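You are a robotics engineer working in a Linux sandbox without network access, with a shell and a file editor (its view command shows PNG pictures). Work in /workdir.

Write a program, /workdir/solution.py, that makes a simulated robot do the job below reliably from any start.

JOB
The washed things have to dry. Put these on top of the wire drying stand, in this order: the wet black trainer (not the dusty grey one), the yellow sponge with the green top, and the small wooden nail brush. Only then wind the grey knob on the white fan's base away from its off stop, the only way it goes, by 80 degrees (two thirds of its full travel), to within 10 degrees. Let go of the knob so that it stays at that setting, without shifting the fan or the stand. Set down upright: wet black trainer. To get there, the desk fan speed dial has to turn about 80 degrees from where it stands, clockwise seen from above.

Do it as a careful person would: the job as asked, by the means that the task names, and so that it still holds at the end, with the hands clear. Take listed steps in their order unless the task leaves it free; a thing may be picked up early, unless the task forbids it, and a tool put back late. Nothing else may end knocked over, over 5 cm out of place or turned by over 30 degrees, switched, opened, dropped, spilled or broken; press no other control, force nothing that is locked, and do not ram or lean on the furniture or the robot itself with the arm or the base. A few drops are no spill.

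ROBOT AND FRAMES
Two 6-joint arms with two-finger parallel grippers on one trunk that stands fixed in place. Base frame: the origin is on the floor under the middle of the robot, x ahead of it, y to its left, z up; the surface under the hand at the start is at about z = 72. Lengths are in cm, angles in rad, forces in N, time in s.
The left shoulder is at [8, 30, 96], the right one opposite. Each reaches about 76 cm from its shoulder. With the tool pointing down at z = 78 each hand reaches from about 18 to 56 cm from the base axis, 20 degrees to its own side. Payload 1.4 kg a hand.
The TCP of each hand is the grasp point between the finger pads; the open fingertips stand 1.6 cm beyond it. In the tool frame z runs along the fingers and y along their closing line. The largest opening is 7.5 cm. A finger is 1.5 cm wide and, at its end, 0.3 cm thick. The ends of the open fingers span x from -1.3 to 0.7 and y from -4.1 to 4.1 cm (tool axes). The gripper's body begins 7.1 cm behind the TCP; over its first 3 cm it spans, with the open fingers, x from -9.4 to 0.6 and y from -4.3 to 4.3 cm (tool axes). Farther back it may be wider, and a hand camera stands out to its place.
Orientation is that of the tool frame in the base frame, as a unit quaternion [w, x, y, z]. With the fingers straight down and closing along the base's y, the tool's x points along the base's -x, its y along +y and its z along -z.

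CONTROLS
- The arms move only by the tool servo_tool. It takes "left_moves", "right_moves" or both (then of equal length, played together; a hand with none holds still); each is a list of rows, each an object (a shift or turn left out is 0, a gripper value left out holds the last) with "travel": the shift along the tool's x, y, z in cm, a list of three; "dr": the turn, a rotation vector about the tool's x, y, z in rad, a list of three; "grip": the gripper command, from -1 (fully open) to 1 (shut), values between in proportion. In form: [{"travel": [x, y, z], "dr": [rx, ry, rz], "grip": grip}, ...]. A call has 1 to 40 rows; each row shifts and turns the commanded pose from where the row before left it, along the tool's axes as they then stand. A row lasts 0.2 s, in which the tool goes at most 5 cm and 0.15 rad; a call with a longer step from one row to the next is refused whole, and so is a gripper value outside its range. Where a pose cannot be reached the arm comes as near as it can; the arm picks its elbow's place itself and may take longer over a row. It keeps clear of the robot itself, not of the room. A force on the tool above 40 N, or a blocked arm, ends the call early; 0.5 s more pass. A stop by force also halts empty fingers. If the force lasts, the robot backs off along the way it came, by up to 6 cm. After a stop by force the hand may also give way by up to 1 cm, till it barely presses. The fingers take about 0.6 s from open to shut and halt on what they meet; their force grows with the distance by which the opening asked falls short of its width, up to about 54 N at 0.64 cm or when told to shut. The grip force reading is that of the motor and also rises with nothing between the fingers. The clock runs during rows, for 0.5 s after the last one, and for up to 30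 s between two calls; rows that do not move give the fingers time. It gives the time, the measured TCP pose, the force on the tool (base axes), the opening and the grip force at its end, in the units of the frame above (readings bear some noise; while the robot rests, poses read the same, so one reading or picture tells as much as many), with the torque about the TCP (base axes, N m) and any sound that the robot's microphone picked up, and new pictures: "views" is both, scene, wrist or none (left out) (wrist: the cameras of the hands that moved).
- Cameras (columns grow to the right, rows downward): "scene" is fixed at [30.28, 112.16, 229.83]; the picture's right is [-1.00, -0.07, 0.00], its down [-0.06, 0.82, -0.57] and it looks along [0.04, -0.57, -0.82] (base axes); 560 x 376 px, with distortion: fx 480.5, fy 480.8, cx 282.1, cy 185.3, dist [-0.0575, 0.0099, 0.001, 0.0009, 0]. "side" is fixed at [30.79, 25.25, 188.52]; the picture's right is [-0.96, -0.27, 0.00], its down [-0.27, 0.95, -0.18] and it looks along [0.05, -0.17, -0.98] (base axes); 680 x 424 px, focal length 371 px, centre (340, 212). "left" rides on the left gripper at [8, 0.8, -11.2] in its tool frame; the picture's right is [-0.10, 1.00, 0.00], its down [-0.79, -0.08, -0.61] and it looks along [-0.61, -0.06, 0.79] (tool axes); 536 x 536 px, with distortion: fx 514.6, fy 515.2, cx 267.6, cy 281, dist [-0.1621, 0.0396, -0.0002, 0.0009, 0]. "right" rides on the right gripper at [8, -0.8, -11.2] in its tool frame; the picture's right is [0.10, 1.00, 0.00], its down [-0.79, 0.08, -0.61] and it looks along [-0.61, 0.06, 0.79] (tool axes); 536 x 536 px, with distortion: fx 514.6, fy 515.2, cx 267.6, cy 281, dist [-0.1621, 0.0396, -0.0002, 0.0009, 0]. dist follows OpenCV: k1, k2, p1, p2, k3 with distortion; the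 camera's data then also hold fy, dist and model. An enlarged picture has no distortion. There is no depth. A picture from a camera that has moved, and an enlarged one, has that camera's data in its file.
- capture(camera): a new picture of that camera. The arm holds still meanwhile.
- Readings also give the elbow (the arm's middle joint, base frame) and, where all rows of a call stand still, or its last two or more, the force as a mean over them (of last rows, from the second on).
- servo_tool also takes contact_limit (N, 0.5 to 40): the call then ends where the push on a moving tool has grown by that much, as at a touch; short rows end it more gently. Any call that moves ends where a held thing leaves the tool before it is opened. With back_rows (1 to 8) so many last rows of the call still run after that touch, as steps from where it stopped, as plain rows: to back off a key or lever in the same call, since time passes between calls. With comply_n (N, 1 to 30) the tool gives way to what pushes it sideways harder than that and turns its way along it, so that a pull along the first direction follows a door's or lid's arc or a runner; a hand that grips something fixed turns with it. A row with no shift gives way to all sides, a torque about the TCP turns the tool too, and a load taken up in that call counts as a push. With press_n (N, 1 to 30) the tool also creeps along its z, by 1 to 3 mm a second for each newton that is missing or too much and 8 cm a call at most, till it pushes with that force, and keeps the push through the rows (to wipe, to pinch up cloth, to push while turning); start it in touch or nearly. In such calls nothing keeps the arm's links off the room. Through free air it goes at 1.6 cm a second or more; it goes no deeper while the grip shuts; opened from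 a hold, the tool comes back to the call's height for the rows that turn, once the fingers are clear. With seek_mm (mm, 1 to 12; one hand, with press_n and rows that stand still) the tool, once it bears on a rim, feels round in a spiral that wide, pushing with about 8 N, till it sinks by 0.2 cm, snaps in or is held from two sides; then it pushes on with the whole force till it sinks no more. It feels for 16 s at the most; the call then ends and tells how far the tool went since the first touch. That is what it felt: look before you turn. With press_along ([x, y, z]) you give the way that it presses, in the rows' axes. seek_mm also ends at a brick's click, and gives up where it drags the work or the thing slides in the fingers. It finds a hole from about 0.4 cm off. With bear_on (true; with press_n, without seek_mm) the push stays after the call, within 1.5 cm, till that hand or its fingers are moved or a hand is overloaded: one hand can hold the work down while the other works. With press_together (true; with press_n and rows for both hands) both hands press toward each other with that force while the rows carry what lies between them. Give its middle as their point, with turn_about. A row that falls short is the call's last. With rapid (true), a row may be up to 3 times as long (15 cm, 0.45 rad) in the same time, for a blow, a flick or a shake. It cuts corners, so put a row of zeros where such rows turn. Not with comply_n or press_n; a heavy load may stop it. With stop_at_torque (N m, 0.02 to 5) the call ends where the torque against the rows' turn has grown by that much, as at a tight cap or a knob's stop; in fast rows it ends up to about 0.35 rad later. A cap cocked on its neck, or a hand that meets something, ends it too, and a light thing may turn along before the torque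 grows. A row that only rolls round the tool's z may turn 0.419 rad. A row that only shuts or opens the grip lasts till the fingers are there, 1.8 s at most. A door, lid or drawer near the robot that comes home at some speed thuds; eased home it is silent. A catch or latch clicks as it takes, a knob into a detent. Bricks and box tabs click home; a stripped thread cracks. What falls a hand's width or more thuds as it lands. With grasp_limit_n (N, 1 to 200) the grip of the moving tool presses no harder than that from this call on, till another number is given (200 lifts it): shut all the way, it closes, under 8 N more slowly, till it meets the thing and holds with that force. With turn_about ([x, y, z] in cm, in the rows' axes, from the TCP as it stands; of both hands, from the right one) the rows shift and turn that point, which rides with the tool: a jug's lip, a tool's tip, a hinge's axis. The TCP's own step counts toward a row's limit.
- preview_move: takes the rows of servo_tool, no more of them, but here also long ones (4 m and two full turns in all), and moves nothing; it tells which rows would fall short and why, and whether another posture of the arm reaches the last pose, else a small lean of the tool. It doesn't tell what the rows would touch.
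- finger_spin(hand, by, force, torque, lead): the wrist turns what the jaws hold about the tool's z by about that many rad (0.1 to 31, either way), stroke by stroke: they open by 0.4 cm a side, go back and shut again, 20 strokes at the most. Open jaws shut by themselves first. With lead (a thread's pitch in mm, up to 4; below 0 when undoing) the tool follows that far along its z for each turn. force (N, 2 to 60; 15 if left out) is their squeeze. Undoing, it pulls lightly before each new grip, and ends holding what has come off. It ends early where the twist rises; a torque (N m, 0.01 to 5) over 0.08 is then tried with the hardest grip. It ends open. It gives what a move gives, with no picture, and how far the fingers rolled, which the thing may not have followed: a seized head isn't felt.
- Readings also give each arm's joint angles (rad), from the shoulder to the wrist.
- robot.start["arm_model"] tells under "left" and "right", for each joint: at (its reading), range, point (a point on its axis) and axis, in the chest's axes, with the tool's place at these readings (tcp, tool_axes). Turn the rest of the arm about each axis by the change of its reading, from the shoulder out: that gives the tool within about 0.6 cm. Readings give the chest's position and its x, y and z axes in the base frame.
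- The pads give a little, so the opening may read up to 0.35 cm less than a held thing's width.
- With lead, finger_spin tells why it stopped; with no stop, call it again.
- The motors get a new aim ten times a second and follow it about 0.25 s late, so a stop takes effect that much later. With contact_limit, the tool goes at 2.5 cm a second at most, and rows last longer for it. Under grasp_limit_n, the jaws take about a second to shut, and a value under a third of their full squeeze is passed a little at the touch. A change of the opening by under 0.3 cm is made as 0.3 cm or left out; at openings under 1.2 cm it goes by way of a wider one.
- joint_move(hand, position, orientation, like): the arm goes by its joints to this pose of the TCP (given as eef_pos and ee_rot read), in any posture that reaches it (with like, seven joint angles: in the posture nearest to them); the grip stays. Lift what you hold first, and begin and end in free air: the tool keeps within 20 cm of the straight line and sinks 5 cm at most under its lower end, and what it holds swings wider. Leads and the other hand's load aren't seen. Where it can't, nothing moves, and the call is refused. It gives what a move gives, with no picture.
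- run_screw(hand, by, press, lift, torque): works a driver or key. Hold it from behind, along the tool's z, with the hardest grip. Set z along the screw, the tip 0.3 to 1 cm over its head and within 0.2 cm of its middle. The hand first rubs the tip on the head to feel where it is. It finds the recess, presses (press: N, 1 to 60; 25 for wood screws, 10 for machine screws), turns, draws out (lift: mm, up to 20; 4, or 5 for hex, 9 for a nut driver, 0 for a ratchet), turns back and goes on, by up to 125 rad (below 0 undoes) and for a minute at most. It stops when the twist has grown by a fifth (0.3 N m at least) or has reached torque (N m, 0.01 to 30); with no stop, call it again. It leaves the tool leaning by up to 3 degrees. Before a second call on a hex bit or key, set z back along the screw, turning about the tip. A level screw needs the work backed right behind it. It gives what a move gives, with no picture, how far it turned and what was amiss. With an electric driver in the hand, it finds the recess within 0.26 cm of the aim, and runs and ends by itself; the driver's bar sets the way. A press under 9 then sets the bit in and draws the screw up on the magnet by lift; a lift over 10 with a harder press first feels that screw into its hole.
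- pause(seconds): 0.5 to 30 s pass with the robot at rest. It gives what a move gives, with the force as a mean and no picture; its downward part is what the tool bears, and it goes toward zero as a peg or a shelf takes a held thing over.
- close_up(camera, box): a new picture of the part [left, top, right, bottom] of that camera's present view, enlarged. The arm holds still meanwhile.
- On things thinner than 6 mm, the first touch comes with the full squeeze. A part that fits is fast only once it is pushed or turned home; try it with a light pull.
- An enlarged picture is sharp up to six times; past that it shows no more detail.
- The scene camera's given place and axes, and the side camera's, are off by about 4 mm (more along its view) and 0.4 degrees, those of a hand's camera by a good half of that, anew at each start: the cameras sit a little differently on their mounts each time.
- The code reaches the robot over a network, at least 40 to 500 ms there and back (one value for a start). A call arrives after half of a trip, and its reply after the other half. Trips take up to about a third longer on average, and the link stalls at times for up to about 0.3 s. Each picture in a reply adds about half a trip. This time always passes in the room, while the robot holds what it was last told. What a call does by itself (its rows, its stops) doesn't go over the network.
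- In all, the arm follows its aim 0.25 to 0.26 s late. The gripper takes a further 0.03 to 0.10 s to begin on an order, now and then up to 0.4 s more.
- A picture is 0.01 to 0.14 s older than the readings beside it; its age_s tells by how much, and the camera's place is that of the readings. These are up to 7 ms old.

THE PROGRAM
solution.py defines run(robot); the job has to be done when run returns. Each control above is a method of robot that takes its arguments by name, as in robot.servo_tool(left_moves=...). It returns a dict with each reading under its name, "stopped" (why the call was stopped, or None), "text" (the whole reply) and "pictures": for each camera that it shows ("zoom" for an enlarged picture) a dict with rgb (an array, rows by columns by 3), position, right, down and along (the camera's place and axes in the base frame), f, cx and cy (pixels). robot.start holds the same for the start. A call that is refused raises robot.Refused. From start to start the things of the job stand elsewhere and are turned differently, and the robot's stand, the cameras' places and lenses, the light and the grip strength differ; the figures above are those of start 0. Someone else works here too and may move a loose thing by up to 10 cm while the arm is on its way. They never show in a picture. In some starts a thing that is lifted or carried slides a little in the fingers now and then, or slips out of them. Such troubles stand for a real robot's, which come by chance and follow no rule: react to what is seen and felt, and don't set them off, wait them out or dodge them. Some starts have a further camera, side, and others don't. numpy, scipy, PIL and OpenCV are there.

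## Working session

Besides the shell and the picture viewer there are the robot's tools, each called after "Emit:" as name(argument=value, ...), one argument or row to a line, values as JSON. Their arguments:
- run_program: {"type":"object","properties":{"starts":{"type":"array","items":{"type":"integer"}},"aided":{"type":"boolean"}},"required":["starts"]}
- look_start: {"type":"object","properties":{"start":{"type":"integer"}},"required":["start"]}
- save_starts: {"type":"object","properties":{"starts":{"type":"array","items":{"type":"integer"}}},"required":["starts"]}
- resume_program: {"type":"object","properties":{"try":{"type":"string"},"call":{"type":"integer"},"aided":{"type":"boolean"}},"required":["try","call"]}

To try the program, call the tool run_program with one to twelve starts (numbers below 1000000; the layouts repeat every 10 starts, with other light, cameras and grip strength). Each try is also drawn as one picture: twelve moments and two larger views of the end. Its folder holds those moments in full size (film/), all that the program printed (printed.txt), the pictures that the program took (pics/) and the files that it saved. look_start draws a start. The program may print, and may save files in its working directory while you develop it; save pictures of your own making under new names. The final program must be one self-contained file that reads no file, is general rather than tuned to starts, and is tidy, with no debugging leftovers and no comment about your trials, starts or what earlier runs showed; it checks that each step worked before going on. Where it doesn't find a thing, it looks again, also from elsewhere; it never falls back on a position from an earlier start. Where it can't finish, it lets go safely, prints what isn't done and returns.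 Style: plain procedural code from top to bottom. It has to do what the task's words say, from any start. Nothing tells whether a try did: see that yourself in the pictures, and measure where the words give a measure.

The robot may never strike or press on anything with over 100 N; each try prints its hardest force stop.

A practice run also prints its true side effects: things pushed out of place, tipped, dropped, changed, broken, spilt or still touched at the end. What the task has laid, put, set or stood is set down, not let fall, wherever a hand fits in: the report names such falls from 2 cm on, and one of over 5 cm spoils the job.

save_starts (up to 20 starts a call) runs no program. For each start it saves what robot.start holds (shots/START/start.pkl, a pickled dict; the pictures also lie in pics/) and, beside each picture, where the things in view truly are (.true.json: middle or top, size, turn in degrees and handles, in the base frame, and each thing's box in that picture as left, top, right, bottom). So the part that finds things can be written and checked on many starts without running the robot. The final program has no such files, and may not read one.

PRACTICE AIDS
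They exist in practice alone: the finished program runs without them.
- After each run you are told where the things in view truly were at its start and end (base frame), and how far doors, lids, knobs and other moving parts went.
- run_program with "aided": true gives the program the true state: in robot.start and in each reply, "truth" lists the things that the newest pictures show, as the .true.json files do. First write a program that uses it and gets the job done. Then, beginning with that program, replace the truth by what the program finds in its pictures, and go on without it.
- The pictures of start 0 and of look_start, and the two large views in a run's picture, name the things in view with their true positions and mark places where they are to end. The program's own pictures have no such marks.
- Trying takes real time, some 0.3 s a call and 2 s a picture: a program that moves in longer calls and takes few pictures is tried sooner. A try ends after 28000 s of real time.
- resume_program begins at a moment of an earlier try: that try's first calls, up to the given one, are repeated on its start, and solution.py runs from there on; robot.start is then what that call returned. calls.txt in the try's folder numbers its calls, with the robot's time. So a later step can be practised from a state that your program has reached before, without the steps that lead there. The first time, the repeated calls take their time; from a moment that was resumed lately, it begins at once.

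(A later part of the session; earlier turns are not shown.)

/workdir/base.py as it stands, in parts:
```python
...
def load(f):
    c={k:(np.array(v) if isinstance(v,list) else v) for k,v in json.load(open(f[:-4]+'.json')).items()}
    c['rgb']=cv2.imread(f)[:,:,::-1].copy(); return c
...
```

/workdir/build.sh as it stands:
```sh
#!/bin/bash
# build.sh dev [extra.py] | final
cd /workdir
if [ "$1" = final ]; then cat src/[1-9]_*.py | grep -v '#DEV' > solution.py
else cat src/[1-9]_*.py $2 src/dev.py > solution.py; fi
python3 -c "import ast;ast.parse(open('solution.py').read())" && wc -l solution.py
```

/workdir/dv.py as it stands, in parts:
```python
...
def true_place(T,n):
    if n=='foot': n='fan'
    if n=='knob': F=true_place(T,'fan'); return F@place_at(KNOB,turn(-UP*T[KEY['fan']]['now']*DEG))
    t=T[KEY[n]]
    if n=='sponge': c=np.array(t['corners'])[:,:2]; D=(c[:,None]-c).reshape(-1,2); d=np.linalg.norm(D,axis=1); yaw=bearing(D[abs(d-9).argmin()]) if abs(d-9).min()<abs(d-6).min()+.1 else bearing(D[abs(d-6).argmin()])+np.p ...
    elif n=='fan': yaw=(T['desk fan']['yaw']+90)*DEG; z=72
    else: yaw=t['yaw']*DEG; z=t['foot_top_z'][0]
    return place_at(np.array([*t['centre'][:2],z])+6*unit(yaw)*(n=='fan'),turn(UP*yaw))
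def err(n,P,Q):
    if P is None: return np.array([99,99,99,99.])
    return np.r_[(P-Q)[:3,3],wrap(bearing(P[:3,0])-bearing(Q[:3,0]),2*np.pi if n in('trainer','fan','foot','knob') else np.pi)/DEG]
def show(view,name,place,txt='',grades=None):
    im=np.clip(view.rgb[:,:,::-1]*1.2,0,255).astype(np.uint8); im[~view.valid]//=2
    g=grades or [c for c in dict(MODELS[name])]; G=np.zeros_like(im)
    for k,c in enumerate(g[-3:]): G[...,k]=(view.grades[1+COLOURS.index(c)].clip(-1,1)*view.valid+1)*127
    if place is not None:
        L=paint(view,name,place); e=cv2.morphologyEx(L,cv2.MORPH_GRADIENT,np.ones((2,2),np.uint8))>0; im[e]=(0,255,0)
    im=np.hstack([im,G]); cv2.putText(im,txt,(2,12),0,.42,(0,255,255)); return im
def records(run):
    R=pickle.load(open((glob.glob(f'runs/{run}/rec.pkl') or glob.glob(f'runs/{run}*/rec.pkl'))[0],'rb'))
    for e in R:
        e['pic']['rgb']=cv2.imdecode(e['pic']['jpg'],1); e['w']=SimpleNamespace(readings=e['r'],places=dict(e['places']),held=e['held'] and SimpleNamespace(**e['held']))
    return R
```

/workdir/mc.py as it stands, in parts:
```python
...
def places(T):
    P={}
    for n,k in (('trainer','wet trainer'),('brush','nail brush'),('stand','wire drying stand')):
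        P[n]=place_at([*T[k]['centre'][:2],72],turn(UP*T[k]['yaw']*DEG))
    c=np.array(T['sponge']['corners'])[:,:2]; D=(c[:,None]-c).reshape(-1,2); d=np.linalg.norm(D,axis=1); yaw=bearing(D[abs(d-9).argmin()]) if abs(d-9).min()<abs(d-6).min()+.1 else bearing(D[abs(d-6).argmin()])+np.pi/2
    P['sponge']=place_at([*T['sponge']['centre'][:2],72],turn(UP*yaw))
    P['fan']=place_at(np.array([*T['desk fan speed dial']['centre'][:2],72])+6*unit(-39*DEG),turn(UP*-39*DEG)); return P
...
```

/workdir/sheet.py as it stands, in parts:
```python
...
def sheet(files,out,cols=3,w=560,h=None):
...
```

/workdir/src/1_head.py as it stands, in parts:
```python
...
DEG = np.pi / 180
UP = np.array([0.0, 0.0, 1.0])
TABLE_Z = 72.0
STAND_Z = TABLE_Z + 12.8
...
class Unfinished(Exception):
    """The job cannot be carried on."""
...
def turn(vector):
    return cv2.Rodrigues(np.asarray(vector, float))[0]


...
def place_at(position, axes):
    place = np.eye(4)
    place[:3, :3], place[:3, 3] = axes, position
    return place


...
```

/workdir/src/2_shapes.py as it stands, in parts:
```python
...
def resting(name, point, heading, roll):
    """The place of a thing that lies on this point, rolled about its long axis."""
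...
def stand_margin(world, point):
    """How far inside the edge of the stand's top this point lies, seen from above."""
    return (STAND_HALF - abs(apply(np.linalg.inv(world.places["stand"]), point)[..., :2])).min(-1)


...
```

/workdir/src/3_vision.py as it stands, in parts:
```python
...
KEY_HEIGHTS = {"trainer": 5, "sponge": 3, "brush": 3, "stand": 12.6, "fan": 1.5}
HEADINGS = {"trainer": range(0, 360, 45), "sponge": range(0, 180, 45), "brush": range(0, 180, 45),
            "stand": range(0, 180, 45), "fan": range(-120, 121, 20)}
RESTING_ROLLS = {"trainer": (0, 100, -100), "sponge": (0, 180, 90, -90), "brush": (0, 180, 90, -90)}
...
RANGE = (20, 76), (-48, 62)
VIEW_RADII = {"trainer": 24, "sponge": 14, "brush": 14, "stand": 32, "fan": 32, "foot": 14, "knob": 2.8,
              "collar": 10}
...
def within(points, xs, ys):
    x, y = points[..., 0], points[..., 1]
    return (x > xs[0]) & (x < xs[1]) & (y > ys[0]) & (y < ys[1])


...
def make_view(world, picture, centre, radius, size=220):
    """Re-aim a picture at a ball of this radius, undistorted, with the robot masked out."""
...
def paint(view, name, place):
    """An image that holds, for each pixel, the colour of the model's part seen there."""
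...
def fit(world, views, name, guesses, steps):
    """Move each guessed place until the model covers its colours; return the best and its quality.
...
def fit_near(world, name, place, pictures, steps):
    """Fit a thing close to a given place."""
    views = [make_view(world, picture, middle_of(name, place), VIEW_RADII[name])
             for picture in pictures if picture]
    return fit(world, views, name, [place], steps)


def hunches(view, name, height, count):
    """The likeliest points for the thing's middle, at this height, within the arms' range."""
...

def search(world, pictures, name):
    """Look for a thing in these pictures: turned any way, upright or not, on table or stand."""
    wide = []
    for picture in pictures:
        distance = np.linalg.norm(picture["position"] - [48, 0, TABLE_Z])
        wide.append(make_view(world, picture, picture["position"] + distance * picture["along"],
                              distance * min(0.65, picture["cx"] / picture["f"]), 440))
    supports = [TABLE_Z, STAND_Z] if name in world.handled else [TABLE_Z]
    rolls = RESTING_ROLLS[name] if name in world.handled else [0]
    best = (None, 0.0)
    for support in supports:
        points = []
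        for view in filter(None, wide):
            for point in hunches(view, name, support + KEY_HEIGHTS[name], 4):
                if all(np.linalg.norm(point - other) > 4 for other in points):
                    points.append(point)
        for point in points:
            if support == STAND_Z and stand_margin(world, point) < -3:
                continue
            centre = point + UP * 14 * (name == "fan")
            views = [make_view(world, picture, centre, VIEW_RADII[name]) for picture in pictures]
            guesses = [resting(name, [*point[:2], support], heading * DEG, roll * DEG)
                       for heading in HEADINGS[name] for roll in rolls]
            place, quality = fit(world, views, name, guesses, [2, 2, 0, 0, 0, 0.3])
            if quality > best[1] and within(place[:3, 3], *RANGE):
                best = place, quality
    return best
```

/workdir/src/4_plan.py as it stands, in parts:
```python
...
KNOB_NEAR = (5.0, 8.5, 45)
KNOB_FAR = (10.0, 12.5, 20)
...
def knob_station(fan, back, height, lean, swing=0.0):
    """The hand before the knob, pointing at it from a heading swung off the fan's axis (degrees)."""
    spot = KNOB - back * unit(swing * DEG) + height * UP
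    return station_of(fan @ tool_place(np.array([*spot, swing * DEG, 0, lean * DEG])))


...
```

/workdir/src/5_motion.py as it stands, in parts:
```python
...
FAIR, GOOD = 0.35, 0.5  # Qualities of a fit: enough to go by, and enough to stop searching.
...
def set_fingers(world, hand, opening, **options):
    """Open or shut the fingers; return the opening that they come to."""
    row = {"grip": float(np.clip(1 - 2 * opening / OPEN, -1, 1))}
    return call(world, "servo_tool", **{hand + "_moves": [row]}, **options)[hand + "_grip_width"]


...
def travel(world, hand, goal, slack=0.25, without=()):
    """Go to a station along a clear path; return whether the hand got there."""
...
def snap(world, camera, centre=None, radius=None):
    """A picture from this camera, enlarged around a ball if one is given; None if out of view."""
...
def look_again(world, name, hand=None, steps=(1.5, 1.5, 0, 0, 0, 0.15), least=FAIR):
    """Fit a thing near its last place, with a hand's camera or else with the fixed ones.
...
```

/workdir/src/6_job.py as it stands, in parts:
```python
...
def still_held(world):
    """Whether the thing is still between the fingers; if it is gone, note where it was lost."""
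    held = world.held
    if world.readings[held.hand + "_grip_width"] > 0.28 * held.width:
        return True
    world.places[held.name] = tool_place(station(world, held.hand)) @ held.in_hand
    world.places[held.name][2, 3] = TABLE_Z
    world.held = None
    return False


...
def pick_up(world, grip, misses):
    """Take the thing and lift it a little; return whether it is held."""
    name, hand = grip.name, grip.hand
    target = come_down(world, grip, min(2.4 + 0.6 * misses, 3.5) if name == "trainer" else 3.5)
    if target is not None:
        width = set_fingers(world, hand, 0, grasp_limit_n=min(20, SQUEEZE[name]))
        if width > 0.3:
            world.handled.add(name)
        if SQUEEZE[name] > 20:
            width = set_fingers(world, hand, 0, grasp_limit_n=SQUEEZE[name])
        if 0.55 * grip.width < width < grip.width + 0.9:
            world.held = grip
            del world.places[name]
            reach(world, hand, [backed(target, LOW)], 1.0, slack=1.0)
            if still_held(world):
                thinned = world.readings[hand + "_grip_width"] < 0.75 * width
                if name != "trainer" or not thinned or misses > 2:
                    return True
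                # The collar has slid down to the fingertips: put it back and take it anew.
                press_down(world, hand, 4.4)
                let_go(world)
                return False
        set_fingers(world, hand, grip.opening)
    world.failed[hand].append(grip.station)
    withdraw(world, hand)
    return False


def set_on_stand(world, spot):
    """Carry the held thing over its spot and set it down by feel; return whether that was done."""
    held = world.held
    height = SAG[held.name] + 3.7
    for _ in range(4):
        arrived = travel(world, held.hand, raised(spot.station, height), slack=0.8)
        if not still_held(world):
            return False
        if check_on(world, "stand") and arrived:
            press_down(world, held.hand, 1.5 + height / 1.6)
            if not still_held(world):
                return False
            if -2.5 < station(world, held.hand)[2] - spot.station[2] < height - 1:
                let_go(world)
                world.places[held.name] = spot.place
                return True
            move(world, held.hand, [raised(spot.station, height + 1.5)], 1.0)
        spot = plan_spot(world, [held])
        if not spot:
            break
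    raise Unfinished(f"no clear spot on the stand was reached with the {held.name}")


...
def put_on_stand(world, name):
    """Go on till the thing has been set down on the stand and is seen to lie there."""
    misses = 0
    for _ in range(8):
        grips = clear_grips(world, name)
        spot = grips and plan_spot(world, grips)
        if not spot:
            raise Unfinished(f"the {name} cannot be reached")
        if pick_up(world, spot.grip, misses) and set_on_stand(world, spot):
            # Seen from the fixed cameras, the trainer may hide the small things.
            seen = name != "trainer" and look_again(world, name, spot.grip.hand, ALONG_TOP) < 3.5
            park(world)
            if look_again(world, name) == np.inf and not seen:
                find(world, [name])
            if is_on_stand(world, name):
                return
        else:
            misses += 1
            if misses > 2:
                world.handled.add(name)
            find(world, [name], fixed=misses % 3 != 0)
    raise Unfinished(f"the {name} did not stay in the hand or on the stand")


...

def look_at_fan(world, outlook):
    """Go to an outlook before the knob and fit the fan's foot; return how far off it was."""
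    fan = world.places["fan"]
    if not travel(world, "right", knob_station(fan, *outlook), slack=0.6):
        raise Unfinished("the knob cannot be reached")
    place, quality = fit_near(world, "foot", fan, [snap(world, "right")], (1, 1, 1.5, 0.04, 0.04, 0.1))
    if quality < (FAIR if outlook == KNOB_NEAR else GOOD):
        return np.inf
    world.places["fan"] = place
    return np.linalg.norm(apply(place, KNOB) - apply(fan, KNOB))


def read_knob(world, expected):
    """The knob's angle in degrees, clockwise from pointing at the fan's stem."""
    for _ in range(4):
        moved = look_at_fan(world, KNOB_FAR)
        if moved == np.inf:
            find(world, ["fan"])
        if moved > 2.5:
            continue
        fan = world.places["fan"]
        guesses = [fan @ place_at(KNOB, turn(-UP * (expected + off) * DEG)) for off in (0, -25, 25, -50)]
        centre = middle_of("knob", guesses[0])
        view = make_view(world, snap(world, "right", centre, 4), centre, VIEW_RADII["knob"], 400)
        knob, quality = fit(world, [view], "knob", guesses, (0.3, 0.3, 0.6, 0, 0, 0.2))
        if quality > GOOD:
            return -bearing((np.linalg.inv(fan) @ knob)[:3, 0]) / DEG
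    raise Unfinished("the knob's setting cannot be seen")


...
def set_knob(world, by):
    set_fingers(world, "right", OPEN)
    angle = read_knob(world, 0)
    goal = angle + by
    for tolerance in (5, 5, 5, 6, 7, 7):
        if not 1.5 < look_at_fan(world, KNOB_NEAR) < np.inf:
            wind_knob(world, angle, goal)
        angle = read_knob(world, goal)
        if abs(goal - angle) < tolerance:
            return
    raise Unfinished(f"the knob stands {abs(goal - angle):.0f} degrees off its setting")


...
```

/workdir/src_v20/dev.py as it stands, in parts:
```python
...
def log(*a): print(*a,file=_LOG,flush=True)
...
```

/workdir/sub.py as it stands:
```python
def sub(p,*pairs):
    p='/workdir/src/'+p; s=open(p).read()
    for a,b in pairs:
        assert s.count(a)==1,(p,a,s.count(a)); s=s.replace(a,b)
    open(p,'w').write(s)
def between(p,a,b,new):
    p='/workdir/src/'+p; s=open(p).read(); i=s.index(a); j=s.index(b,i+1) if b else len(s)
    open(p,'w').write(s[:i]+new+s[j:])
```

```bash
cd /workdir; cat sl.py; python3 sl.py 018 019 020 021 022 023 2>&1 | tail -30
```

```text
import re,glob,sys
for d in sorted(sum((glob.glob('runs/%s*'%a) for a in sys.argv[1:]),[])):
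    try: L=open(d+'/log.txt').read().split('\n')
    except: continue
    T={}; n=None; out=''; on=False
    for l in L:
        m=re.match(r'== plan (\w+)',l)
        if m: n=m[1]
        m=re.match(r'\s+truth (wet trainer|sponge|nail brush) \[(.*?)\] (\S*) ?(\S*)',l)
        if m: T[m[1].split()[-1]]=(eval(m[2])[2],m[4])
        m=re.match(r'\s*[\d.]+ [lr] n\d+ (grip \S+|PRESS)? ?(\S+) (\S+) (\S+) \S+ \S+ \S+ w (\S+)',l)
        if m and n:
            z=float(m[4]); oz,tl=T.get(n,({'trainer':77.5,'sponge':73.6,'brush':73.7}[n],'0'))
            if m[1]=='grip 1.00': on=True; base=z-oz; w0=m[5]; seq=[]
            elif on and m[1] and m[1].startswith('grip'):
                on=False
                if seq and (n=='trainer' or max(s[0] for s in seq)>1.2): out+=' | %s w%s '%(n[:2],w0)+' '.join('%.1f/%s/%s'%s for s in (seq[0],seq[len(seq)//2],seq[-1]))
            elif on: seq.append((z-oz-base,tl,m[5]))
    print(d[5:],out)
020_start61 
020_start62  | tr w0.59 -0.2/7/0.59 -0.9/4/0.59 -0.9/4/0.59
020_start63 
020_start64  | tr w0.56 0.2/5/0.56 -0.1/4/0.56 -0.2/4/0.56
020_start65  | tr w0.97 -0.3/6/0.95 0.8/4/0.95 0.9/5/0.95
020_start66  | tr w0.95 0.1/6/0.95 0.0/2/0.95 0.0/2/0.95
020_start67  | tr w0.68 -0.4/4/0.68 0.4/1/0.68 0.3/0/0.68
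020_start68  | tr w0.86 0.6/3/0.86 0.1/1/0.86 0.1/1/0.86
020_start69  | tr w0.78 -0.3/6/0.75 0.4/1/0.75 0.4/0/0.73
021_start61  | tr w0.76 0.2/2/0.76 1.1/4/0.76 1.0/2/0.76
021_start63  | tr w0.67 -0.5/6/0.67 1.9/3/0.67 0.2/2/0.67
021_start66  | tr w0.98 0.1/5/0.95 0.1/1/0.95 0.2/1/0.95
021_start68  | tr w0.84 0.6/4/0.84 0.0/4/0.84 -0.1/2/0.84
022_start70  | tr w0.79 0.0/3/0.78 0.5/4/0.77 0.1/1/0.77
022_start71  | tr w0.81 3.3/4/0.47 4.2/9/0.47 4.1/8/0.47
022_start72  | tr w0.89 0.2/3/0.84 -0.6/5/0.84 -0.6/5/0.84
022_start74  | tr w0.89 0.4/2/0.89 0.3/2/0.89 0.2/1/0.89
022_start75  | tr w0.9 -0.2/3/0.9 0.8/6/0.9 0.7/4/0.9
022_start78  | tr w0.86 0.5/3/0.86 -0.0/3/0.86 -0.1/1/0.86
023_start71  | tr w0.78 0.6/5/0.78 1.7/8/0.74 1.5/6/0.74 | br w3.72 4.1/0/0.0 4.1/0/0.0 4.1/0/0.0 | br w3.56 0.1/2/3.56 12.5/180/0.06 24.9/180/0.06
023_start80  | tr w0.68 0.4/3/0.68 -0.1/0/0.68 -0.2/0/0.68 | sp w4.1 1.3//2.51 1.6//1.82 1.8//1.1
023_start81  | tr w0.78 0.5/5/0.78 1.5/5/0.78 1.3/4/0.78
023_start82  | tr w0.97 0.2/3/0.86 -0.4/3/0.86 -0.6/5/0.86
023_start83  | tr w0.72 0.0/3/0.69 0.5/2/0.69 0.4/1/0.69
023_start84  | tr w0.88 0.3/2/0.88 10.0/0/0.0 21.5/0/0.0 | tr w0.63 1.6/6/0.61 1.7/9/0.59 1.8/9/0.59
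023_start85  | tr w0.66 -0.3/4/0.66 0.3/2/0.66 0.3/1/0.66
023_start86  | tr w0.88 0.1/4/0.88 -0.1/1/0.88 -0.0/1/0.88
023_start87  | tr w0.66 -0.4/4/0.66 0.3/1/0.66 0.2/1/0.64
023_start88  | tr w0.86 0.5/3/0.86 0.4/5/0.86 -0.0/2/0.86
023_start89  | tr w0.68 -0.3/4/0.68 0.3/1/0.65 0.3/1/0.68 | br w3.56 1.7/1/3.54 1.2/4/3.54 1.1/1/3.54
```

```bash
cd /workdir && cat > sw.py <<'E'
import re,glob,sys
out=[]
for d in sorted(sum((glob.glob('runs/%s*'%a) for a in sys.argv[1:]),[])):
    try: L=open(d+'/log.txt').read().split('\n')
    except: continue
    n=None; on=False
    for l in L:
        m=re.match(r'== plan (\w+)',l)
        if m: n=m[1]
        m=re.match(r'\s*[\d.]+ [lr] n\d+ (grip \S+|PRESS)? ?(\S+) (\S+) (\S+) \S+ \S+ \S+ w (\S+)',l)
        if m and n=='sponge':
            if m[1]=='grip 1.00': on=True; seq=[m[5]]
            elif on and m[1] and m[1].startswith('grip'): on=False; out.append(d[5:8]+'/'+d[14:]+':'+'>'.join([seq[0],seq[min(2,len(seq)-1)],seq[-1]]))
            elif on: seq.append(m[5])
print('  '.join(out))
E
python3 sw.py 018 019 020 021 022 023; awk '/== plan trainer/{p=1} p' runs/023_start84/log.txt | cut -c1-170 | sed 's/  */ /g' | sed -n 17,36p
```

```text
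020/60:4.68>4.25>4.28  020/62:4.93>4.62>4.62  020/64:4.93>4.62>4.62  020/65:5.19>4.88>4.91  020/66:4.96>4.65>4.65  020/67:4.73>4.42>4.44  020/68:4.08>3.46>3.46  020/69:4.96>4.65>4.67  021/61:4.58>3.96>3.98  021/63:4.91>4.59>4.61  021/66:4.65>4.62>4.65  021/68:4.33>3.8>3.82  022/70:4.31>4.29>4.31  022/72:4.58>4.26>4.28  022/74:4.19>3.66>3.7  022/75:4.47>4.18>4.18  022/78:3.64>3.24>3.28  023/71:4.93>4.87>4.87  023/80:4.1>1.82>1.1  023/81:4.96>4.62>4.66  023/82:4.91>4.89>4.89  023/83:5.16>4.83>4.86  023/84:4.7>4.07>4.09  023/85:4.74>4.41>4.44  023/87:4.42>4.11>4.13  023/88:4.43>3.89>3.91  023/89:5.12>4.81>4.81
 70.7 l n1 grip 1.00 25.5 35.0 78.2 42.8 8.1 11.3 w 0.97 F [ 0 -1 1] 
 truth wet trainer [32.5, 37.0, 77.5] 36.0 0 
 72.0 l n1 grip 1.00 25.5 34.9 78.2 42.5 7.9 11.2 w 0.88 F [-1 -1 1] 
 truth wet trainer [32.0, 36.9, 81.9] 38.0 2 
 73.9 l n6 25.1 34.5 82.9 43.4 9.4 9.9 w 0.88 F [ 0 2 -6] 
 truth wet trainer [32.8, 37.0, 82.7] 38.0 1 
 75.0 l n2 26.0 34.6 83.5 43.6 8.3 11.6 w 0.88 F [ 0 1 -5] 
 path 40.5 21.1 97.6 4.1 8.1 11.8 > 46.7 12.5 97.8 -21.4 8.0 12.0 > 47.1 12.0 97.8 -22.7 8.0 12.0
 truth wet trainer [32.0, 33.4, 77.5] 35.0 0 
 77.7 l n20 30.9 31.0 88.2 33.8 7.1 14.9 w 0.0 F [1 0 0] STOP stopped in row 4 (left hand): the held thing left the tool; the commanded p 
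 path 26.0 32.1 94.0 22.2 3.5 15.0 > 21.3 33.0 99.6 10.5 0.0 14.8 > 21.0 33.0 100.0 10.0 0.0 15.0
 80.9 l n7 21.0 33.0 99.7 10.1 0.2 14.2 w 0.0 F [ 2 -1 -1] 
 search trainer #7 q 0.51 (array([31.7, 33.7, 72. ]), array([0., 0., 1.])) err [-0.3 0.3 0. -2.3] tilt 0
 fit trainer #9 q 0.50 up [0. 0.] moved 1.2 err [-1.4 0.2 0. -3.4] tilt 0
== plan trainer ('left', '25.9 27.8 77.8 51.6 -8.0 12.0', '-1.4', '->', '46.0 7.7 90.6 -22.7 -8.0 12.0', '4.9')
 112.2 l n1 grip -1.00 21.1 33.0 99.9 10.0 0.3 14.8 w 7.5 F [ 1 0 -1] 
 path 21.1 33.0 99.9 10.1 0.3 14.8 > 29.6 30.4 97.2 29.8 -3.8 13.1 > 24.3 27.7 86.3 51.6 -8.0 12.0
 115.5 l n10 24.5 27.7 86.6 51.4 -8.2 11.7 w 7.5 F [3 3 2] 
 fit collar #10 q 0.73 up [0. 0.] moved 1.8 err [ 0.1 -0.8 0.2 -3.4] tilt 0
 117.4 l n4 26.6 27.1 83.8 51.5 -8.5 12.3 w 7.5 F [1 1 2] 
```

```bash
cd /workdir && awk '/PRESS/{p=1} p' runs/023_start86/log.txt | cut -c1-170 | sed 's/  */ /g' | grep -v path | head -24; cat ov.py
```

```text
 101.3 l n30 PRESS 38.2 -2.5 91.1 -92.7 -6.6 26.9 w 0.88 F [ 5 -2 2] 
 truth wet trainer [40.8, 3.4, 90.3] 88.0 0 
 103.3 l n1 grip -0.17 38.2 -2.5 91.1 -92.8 -6.7 26.9 w 4.36 F [0 0 0] 
 105.8 l n9 39.3 0.0 98.9 -92.7 -6.0 26.5 w 4.36 F [-2 1 -2] 
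 110.7 l n17 21.2 33.0 100.2 9.8 -1.1 15.3 w 4.36 F [ 2 -1 1] 
 fit trainer #9 q 0.33 up [-0. -0.] moved 1.6 err [-0.5 -0.2 0. -4.4] tilt 0
 search trainer #11 q 0.41 (array([40.5, 3. , 84.8]), array([0., 0., 1.])) err [-0.3 -0.4 0. -3.3] tilt 0
 129.4 l n1 grip -1.00 21.2 33.0 100.2 10.0 -0.9 15.6 w 7.48 F [1 1 2] 
 132.2 l n8 20.9 18.8 106.3 -36.7 -0.3 29.4 w 7.48 F [-1 1 -3] 
 search trainer #12 q 0.55 (array([ 57.9, -32.5, 76.9]), array([ 0.6, 0.8, -0.2])) err [ 17.1 -35.9 -7.9 54.7] tilt 0
 141.3 l n9 21.4 32.6 100.3 9.6 -0.2 15.8 w 7.48 F [-1 -2 -1] 
 fit trainer #14 q 0.16 up [ 4. 56.] moved 15.0 err [ 28.1 -35.2 -7.9 88.4] tilt 0
cpu 84.620687225
# ov.py run:idx:name ... -> wrist pictures with the true model outline
exec(open('dv.py').read())
ims=[]; C={}
for a in sys.argv[1:]:
    run,i,n=(a.split(':')+[''])[:3]; R=C.setdefault(run,None) or records(run); C[run]=R; e=R[int(i)]; p=e['pic']; im=np.clip(p['rgb'][:,:,::-1]*1.3,0,255).astype(np.uint8)
    if n and n in e['places']:
        for _,part in MODELS[n]: cv2.polylines(im,[cv2.convexHull(project(p,apply(e['places'][n],part)).astype(np.int32))],True,(0,255,0),1)
    im=cv2.resize(im,(400,400*im.shape[0]//im.shape[1])); cv2.putText(im,a,(3,14),0,.5,(0,255,255)); ims.append(im)
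sheet(ims,'v/a.png',min(4,len(ims)),400,400)
```

```bash
cd /workdir && python3 ov.py 023_start86:8:trainer 023_start86:9:trainer 023_start86:12:trainer 023_start86:10
```

```text
(no output)
```

View /workdir/v/a.png

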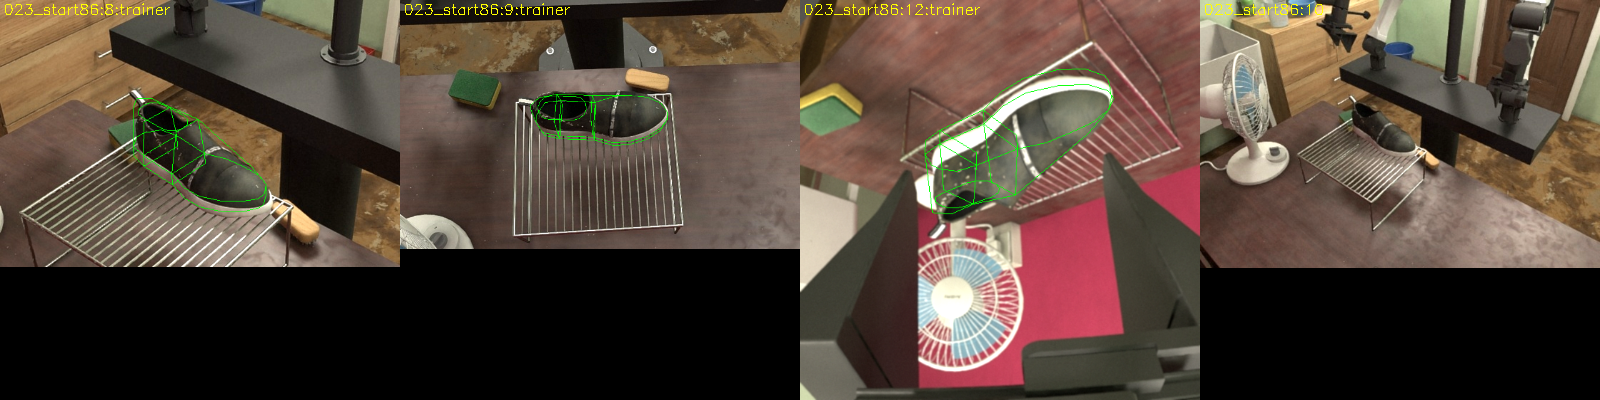

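```bash
cd /workdir && cat > t21.py <<'E'
exec(open('dv.py').read())
R=records('023_start83'); pics=[R[0]['pic'],R[1]['pic']]; w=R[1]['w']; w.handled=set(); w.places={}
Q=true_place(R[1]['T'],'fan'); ims=[]
c=Q[:3,3]+UP*14
views=[make_view(w,p,c,32) for p in pics]
for h in (-39,45):
    P,q=fit(w,views,'fan',[place_at(Q[:3,3],turn(UP*h*DEG))],[2,2,0,0,0,.3])
    print(h,q,err('fan',P,Q).round(1),[round(float(np.take_along_axis(v.grades,paint(v,'fan',P)[None],0)[0][v.valid].sum())) for v in views])
    for v in views: ims.append(cv2.resize(show(v,'fan',P,'%.2f'%q,['white','blades','spot']),None,fx=1.7,fy=1.7))
sheet(ims,'v/a.png',2,748,374)
E
python3 t21.py; grep -h "search fan #1" runs/0{18,19,20,21,22,23}*/log.txt | sed 's/.*q \([0-9.]*\).*err \[\(.*\)\].*/\1:\2/' | awk '{printf "%s(%s) ", $NF, substr($1,1,4)}'
```

```text
-39 0.7095438 [ 0.2 -0.6  0.  -4.5] [738, 4134]
45 0.69123054 [  0.3  -0.2   0.  103.2] [423, 3222]
-4.(0.90) -1.9(0.84) -4.2(0.84) -6.(0.87) -2.(0.82) -6.1(0.86) -12.3(0.80) -7.6(0.86) -2.4(0.82) -2.6(0.91) -5.1(0.85) -5.8(0.81) -4.(0.90) -1.9(0.84) -3.8(0.84) -6.(0.87) -6.1(0.86) -12.2(0.80) -5.1(0.85) -6.1(0.81) -44.9(0.13) -133.4(0.13) -6.2(0.88) -2.8(0.78) -6.(0.87) -4.6(0.91) -2.1(0.89) -5.5(0.87) -2.7(0.78) -2.6(0.92) -5.8(0.87) -8.4(0.71) 84.6(0.72) -2.1(0.83) -6.1(0.89) -4.6(0.81) -6.7(0.84) -6.1(0.90) -3.8(0.87) 
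```

View /workdir/v/a.png

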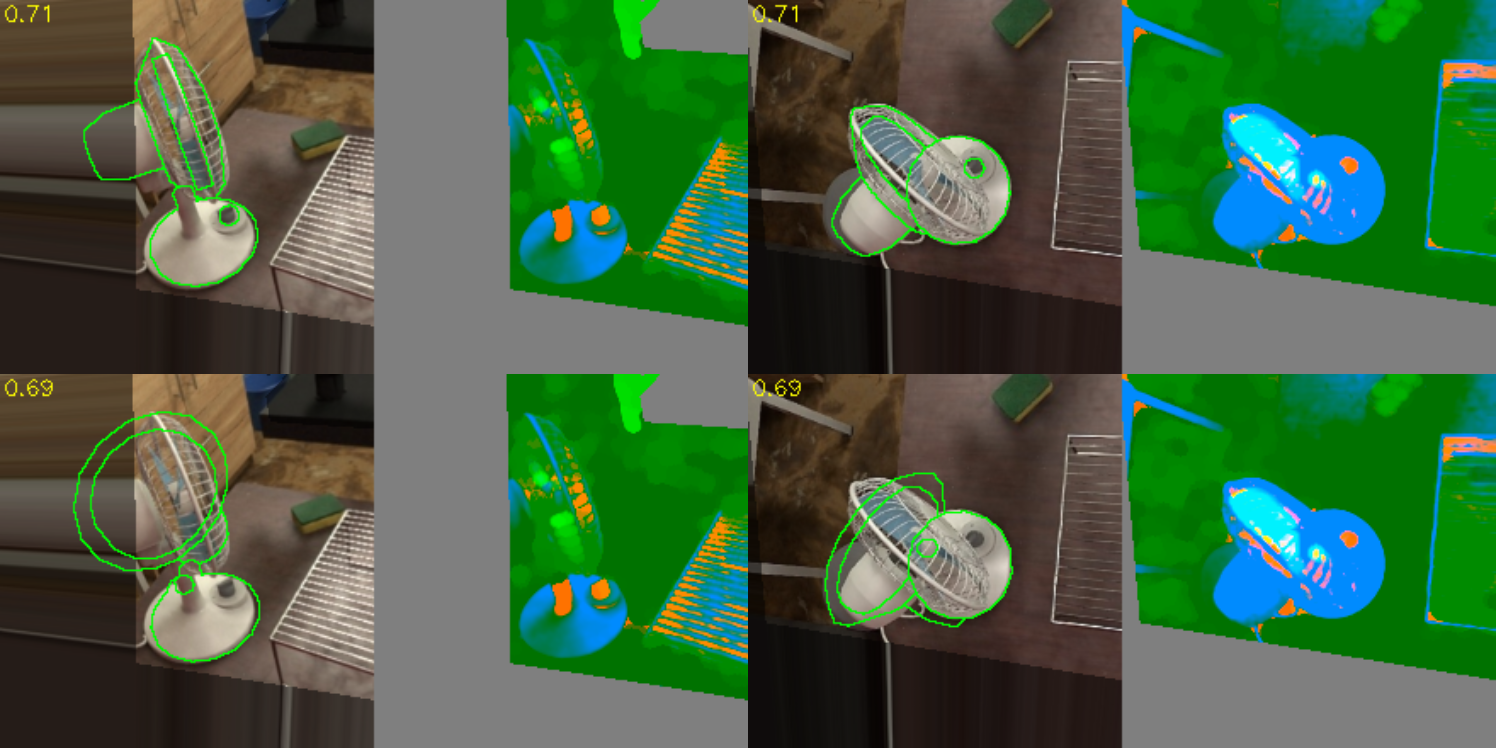

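```bash
cd /workdir && cp -r src src_v23 && python3 - <<'E'
from sub import *
between('src/3_vision.py','def search(world, pictures, name):',None,'') if False else None
s=open('src/3_vision.py').read()
i=s.index('def search(world, pictures, name):')
s=s[:i]+'''def fit_any_way(world, pictures, name, point):
    """Fit a thing that rests on about this point; once handled, it may also have fallen over.

    A place far from where it was last known to be is less likely, which lowers the quality.
    """
    centre = point + UP * SIGHT_HEIGHTS[name]
    views = [make_view(world, picture, centre, VIEW_RADII[name]) for picture in pictures]
    rolls = RESTING_ROLLS[name] if name in world.handled else [0]
    guesses = [resting(name, point, heading * DEG, roll * DEG)
               for heading in HEADINGS[name] for roll in rolls]
    place, quality = fit(world, views, name, guesses, [2, 2, 0, 0, 0, 0.3])
    strayed = np.linalg.norm((place - world.places.get(name, place))[:2, 3])
    return place, quality * within(place[:3, 3], *RANGE) - 0.01 * np.clip(strayed - 12, 0, 25)


def search(world, pictures, name):
    """Look for a thing in these pictures, on the table and, once handled, on the stand."""
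    wide, points = [], []
    for picture in pictures:
        distance = np.linalg.norm(picture["position"] - [48, 0, TABLE_Z])
        wide.append(make_view(world, picture, picture["position"] + distance * picture["along"],
                              distance * min(0.65, picture["cx"] / picture["f"]), 440))
    for view, support in product(filter(None, wide), (TABLE_Z, STAND_Z)):
        if support == TABLE_Z or name in world.handled:
            for point in hunches(view, name, support + KEY_HEIGHTS[name], 4):
                point = np.array([*point[:2], support])
                if (all(np.linalg.norm(point - other) > 4 for other in points)
                        and (support == TABLE_Z or stand_margin(world, point) > -3)):
                    points.append(point)
    if not points:
        return None, 0.0
    found = [(*fit_any_way(world, pictures, name, point), point[2]) for point in points]
    place, quality, support = max(found, key=lambda result: result[1])
    if name == "fan":
        # Its foot is round, so its heading only shows clearly once the foot has been found.
        return fit_any_way(world, pictures, name, place[:3, 3])
    return place, quality
'''
s=s.replace('centre = point + UP * SIGHT_HEIGHTS[name]','centre = point + UP * (KEY_HEIGHTS[name] + 14 * (name == "fan"))')
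s=s.replace('''    found = [(*fit_any_way(world, pictures, name, point), point[2]) for point in points]
    place, quality, support = max(found, key=lambda result: result[1])
''','''    place, quality = max((fit_any_way(world, pictures, name, point) for point in points),
                         key=lambda result: result[1])
''')
open('src/3_vision.py','w').write(s)
E
cat > t22.py <<'E'
# t22.py names mode part : first pictures of all dev runs
exec(open('dv.py').read())
names=sys.argv[1].split(','); part=int(sys.argv[3]); seen=set(); out={n:[] for n in names}
for d in sorted(glob.glob('runs/0[12]*/rec.pkl'))[::-1]:
    st=int(d.split('start')[1].split('/')[0])
    if st in seen or st%2!=part: continue
    R=pickle.load(open(d,'rb'))[:2]
    if len(R)<2 or {R[0]['camera'],R[1]['camera']}!={'scene','side'} or R[0]['key']=='zoom' or 'desk fan' not in R[1]['T']: continue
    seen.add(st)
    for e in R: e['pic']['rgb']=cv2.imdecode(e['pic']['jpg'],1)
    pics=[e['pic'] for e in R if sys.argv[2]=='both' or e['camera']=='scene']
    w=SimpleNamespace(readings=R[1]['r'],places={},held=None,handled=set())
    for n in ['fan','stand','trainer','sponge','brush']:
        if n not in names: w.places[n]=true_place(R[1]['T'],n); continue
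        P,q=search(w,pics,n); e=err(n,P,true_place(R[1]['T'],n)); w.places[n]=true_place(R[1]['T'],n)
        out[n].append('%d:%.2f/%.1f/%d'%(st,q,np.hypot(*e[:2]),e[3]))
for n in names: print(n,' '.join(out[n]))
E
export OMP_NUM_THREADS=1 OPENBLAS_NUM_THREADS=1; time (python3 t22.py fan both 0 > o1.txt & python3 t22.py fan both 1 > o2.txt; wait); cat o1.txt o2.txt;  (python3 t22.py fan scene 0 > o1.txt & python3 t22.py fan scene 1 > o2.txt; wait); cat o1.txt o2.txt
```

```text
fan 88:0.89/0.8/-5 86:0.79/0.3/-5 84:0.83/0.6/-1 82:0.72/1.0/-7 80:0.91/1.1/-3 78:0.87/1.2/-6 74:0.91/0.9/-2 72:0.87/0.3/-4 70:0.88/0.6/-4 58:0.85/0.5/-3 52:0.86/0.9/-6 50:0.88/1.6/-4 42:0.90/0.4/-5 56:0.89/0.3/-2 54:0.86/0.5/-6 48:0.82/0.8/-7 46:0.76/0.6/-5 44:0.83/1.0/-6 40:0.89/0.6/-3 8:0.86/0.3/-1 16:0.68/0.3/-3 14:0.89/0.3/-2 12:0.89/0.5/-6 6:0.76/1.0/-6 2:0.78/0.8/-6 0:0.88/0.6/-4 4:0.89/0.3/-5
fan 89:0.86/0.3/-3 87:0.84/1.0/-5 85:0.89/0.3/-4 83:0.72/0.8/-8 81:0.86/1.1/-5 71:0.78/1.1/-5 75:0.89/0.3/-1 59:0.81/0.9/-5 53:0.77/0.7/-4 49:0.83/0.9/-3 47:0.83/0.8/-1 55:0.79/0.3/-1 51:0.80/1.2/-2 45:0.88/0.4/-3 43:0.85/0.8/-4 41:0.82/0.4/-1 9:0.74/0.2/0 15:0.86/0.7/-1 13:0.88/0.2/-3 11:0.77/1.0/-8 7:0.84/1.0/-8 5:0.86/1.0/-7 3:0.87/0.7/-7 1:0.88/0.2/-2
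fan 88:0.88/0.9/-5 86:0.82/0.6/-7 84:0.80/1.4/-4 82:0.67/1.3/-8 80:0.90/1.3/-7 78:0.83/1.2/-5 74:0.92/1.0/-5 72:0.91/0.5/-4 70:0.90/0.7/-6 58:0.83/0.9/-6 52:0.88/1.2/-6 50:0.88/1.9/-4 42:0.92/0.7/-5 56:0.86/0.6/-7 54:0.87/1.1/-6 48:0.83/1.0/-6 46:0.74/1.0/-7 44:0.88/1.3/-5 40:0.87/1.1/-8 8:0.84/0.5/2 16:0.70/3.9/-9 14:0.90/0.4/-5 12:0.86/0.6/-9 6:0.71/1.8/-8 2:0.76/1.3/-4 0:0.92/0.8/-5 4:0.93/0.8/-2
fan 89:0.88/0.8/-6 87:0.84/1.5/-7 85:0.89/0.6/-4 83:0.54/1.1/-11 81:0.85/1.6/-6 71:0.79/1.8/-5 75:0.92/0.2/-3 59:0.79/1.4/-4 53:0.63/1.1/-10 49:0.83/1.5/-6 47:0.78/1.6/-5 55:0.70/0.0/-6 51:0.89/1.9/-4 45:0.86/0.1/-5 43:0.86/1.0/-5 41:0.80/1.0/-2 9:0.59/1.0/-9 15:0.80/0.8/-6 13:0.86/0.3/-5 11:0.71/1.7/-8 7:0.90/1.5/-6 5:0.89/1.4/-6 3:0.89/1.0/-6 1:0.87/0.3/-5
real	3m30.735s
user	6m23.728s
sys	0m2.803s
```

```bash
cd /workdir && cat sub.py && python3 - <<'E'
from sub import *
sub('src/6_job.py',
('''    if world.readings[held.hand + "_grip_width"] > 0.28 * held.width:
        return True
''','''    if world.readings[held.hand + "_grip_width"] > 0.6 * held.width or set_fingers(world, held.hand, 0) > 0.25:
        return True
'''),
('''                thinned = world.readings[hand + "_grip_width"] < 0.75 * width
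                if name != "trainer" or not thinned or misses > 2:
                    return True
                # The collar has slid down to the fingertips: put it back and take it anew.
''','''                if world.readings[hand + "_grip_width"] > 0.75 * width or misses > 2:
                    return True
                # It has slid down to the fingertips: put it back and take it anew.
'''),
('''        if not spot:
            raise Unfinished(f"the {name} cannot be reached")
        if pick_up(world, spot.grip, misses) and set_on_stand(world, spot):
''','''        if spot and pick_up(world, spot.grip, misses) and set_on_stand(world, spot):
'''),
('''            if look_again(world, name) == np.inf and not seen:
''','''            if look_again(world, name, least=0.22) == np.inf and not seen:
'''),
('''    raise Unfinished(f"the {name} did not stay in the hand or on the stand")
''','''    raise Unfinished(f"the {name} could not be taken, or did not stay on the stand")
'''),
('''def look_at_fan(world, outlook):
    """Go to an outlook before the knob and fit the fan's foot; return how far off it was."""
    fan = world.places["fan"]
    if not travel(world, "right", knob_station(fan, *outlook), slack=0.6):
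        raise Unfinished("the knob cannot be reached")
    place, quality = fit_near(world, "foot", fan, [snap(world, "right")], (1, 1, 1.5, 0.04, 0.04, 0.1))
    if quality < (FAIR if outlook == KNOB_NEAR else GOOD):
        return np.inf
''','''def face_knob(world, outlook):
    """Go to an outlook before the knob; return whether the hand got there."""
    return any(travel(world, "right", knob_station(world.places["fan"], *outlook, swing), slack=0.6)
               for swing in (0, 10, -10))


def look_at_fan(world, least):
    """Fit the fan's foot with the right hand's camera; return how far off it was, if it is seen."""
    fan = world.places["fan"]
    place, quality = fit_near(world, "foot", fan, [snap(world, "right")], (1, 1, 1.5, 0.04, 0.04, 0.1))
    if quality < least:
        return np.inf
'''),
('''        moved = look_at_fan(world, KNOB_FAR)
''','''        moved = look_at_fan(world, GOOD) if face_knob(world, KNOB_FAR) else np.inf
'''),
('''        if not 1.5 < look_at_fan(world, KNOB_NEAR) < np.inf:
''','''        if face_knob(world, KNOB_NEAR) and not 1.5 < look_at_fan(world, FAIR) < np.inf:
'''))
E
./build.sh dev
```

```text
def sub(p,*pairs):
    p='/workdir/src/'+p; s=open(p).read()
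    for a,b in pairs:
        assert s.count(a)==1,(p,a,s.count(a)); s=s.replace(a,b)
    open(p,'w').write(s)
def between(p,a,b,new):
    p='/workdir/src/'+p; s=open(p).read(); i=s.index(a); j=s.index(b,i+1) if b else len(s)
    open(p,'w').write(s[:i]+new+s[j:])
1339 solution.pyTraceback (most recent call last):
  File "<stdin>", line 2, in <module>
  File "/workdir/sub.py", line 2, in sub
    p='/workdir/src/'+p; s=open(p).read()
                           ~~~~^^^
FileNotFoundError: [Errno 2] No such file or directory: '/workdir/src/src/6_job.py'
```

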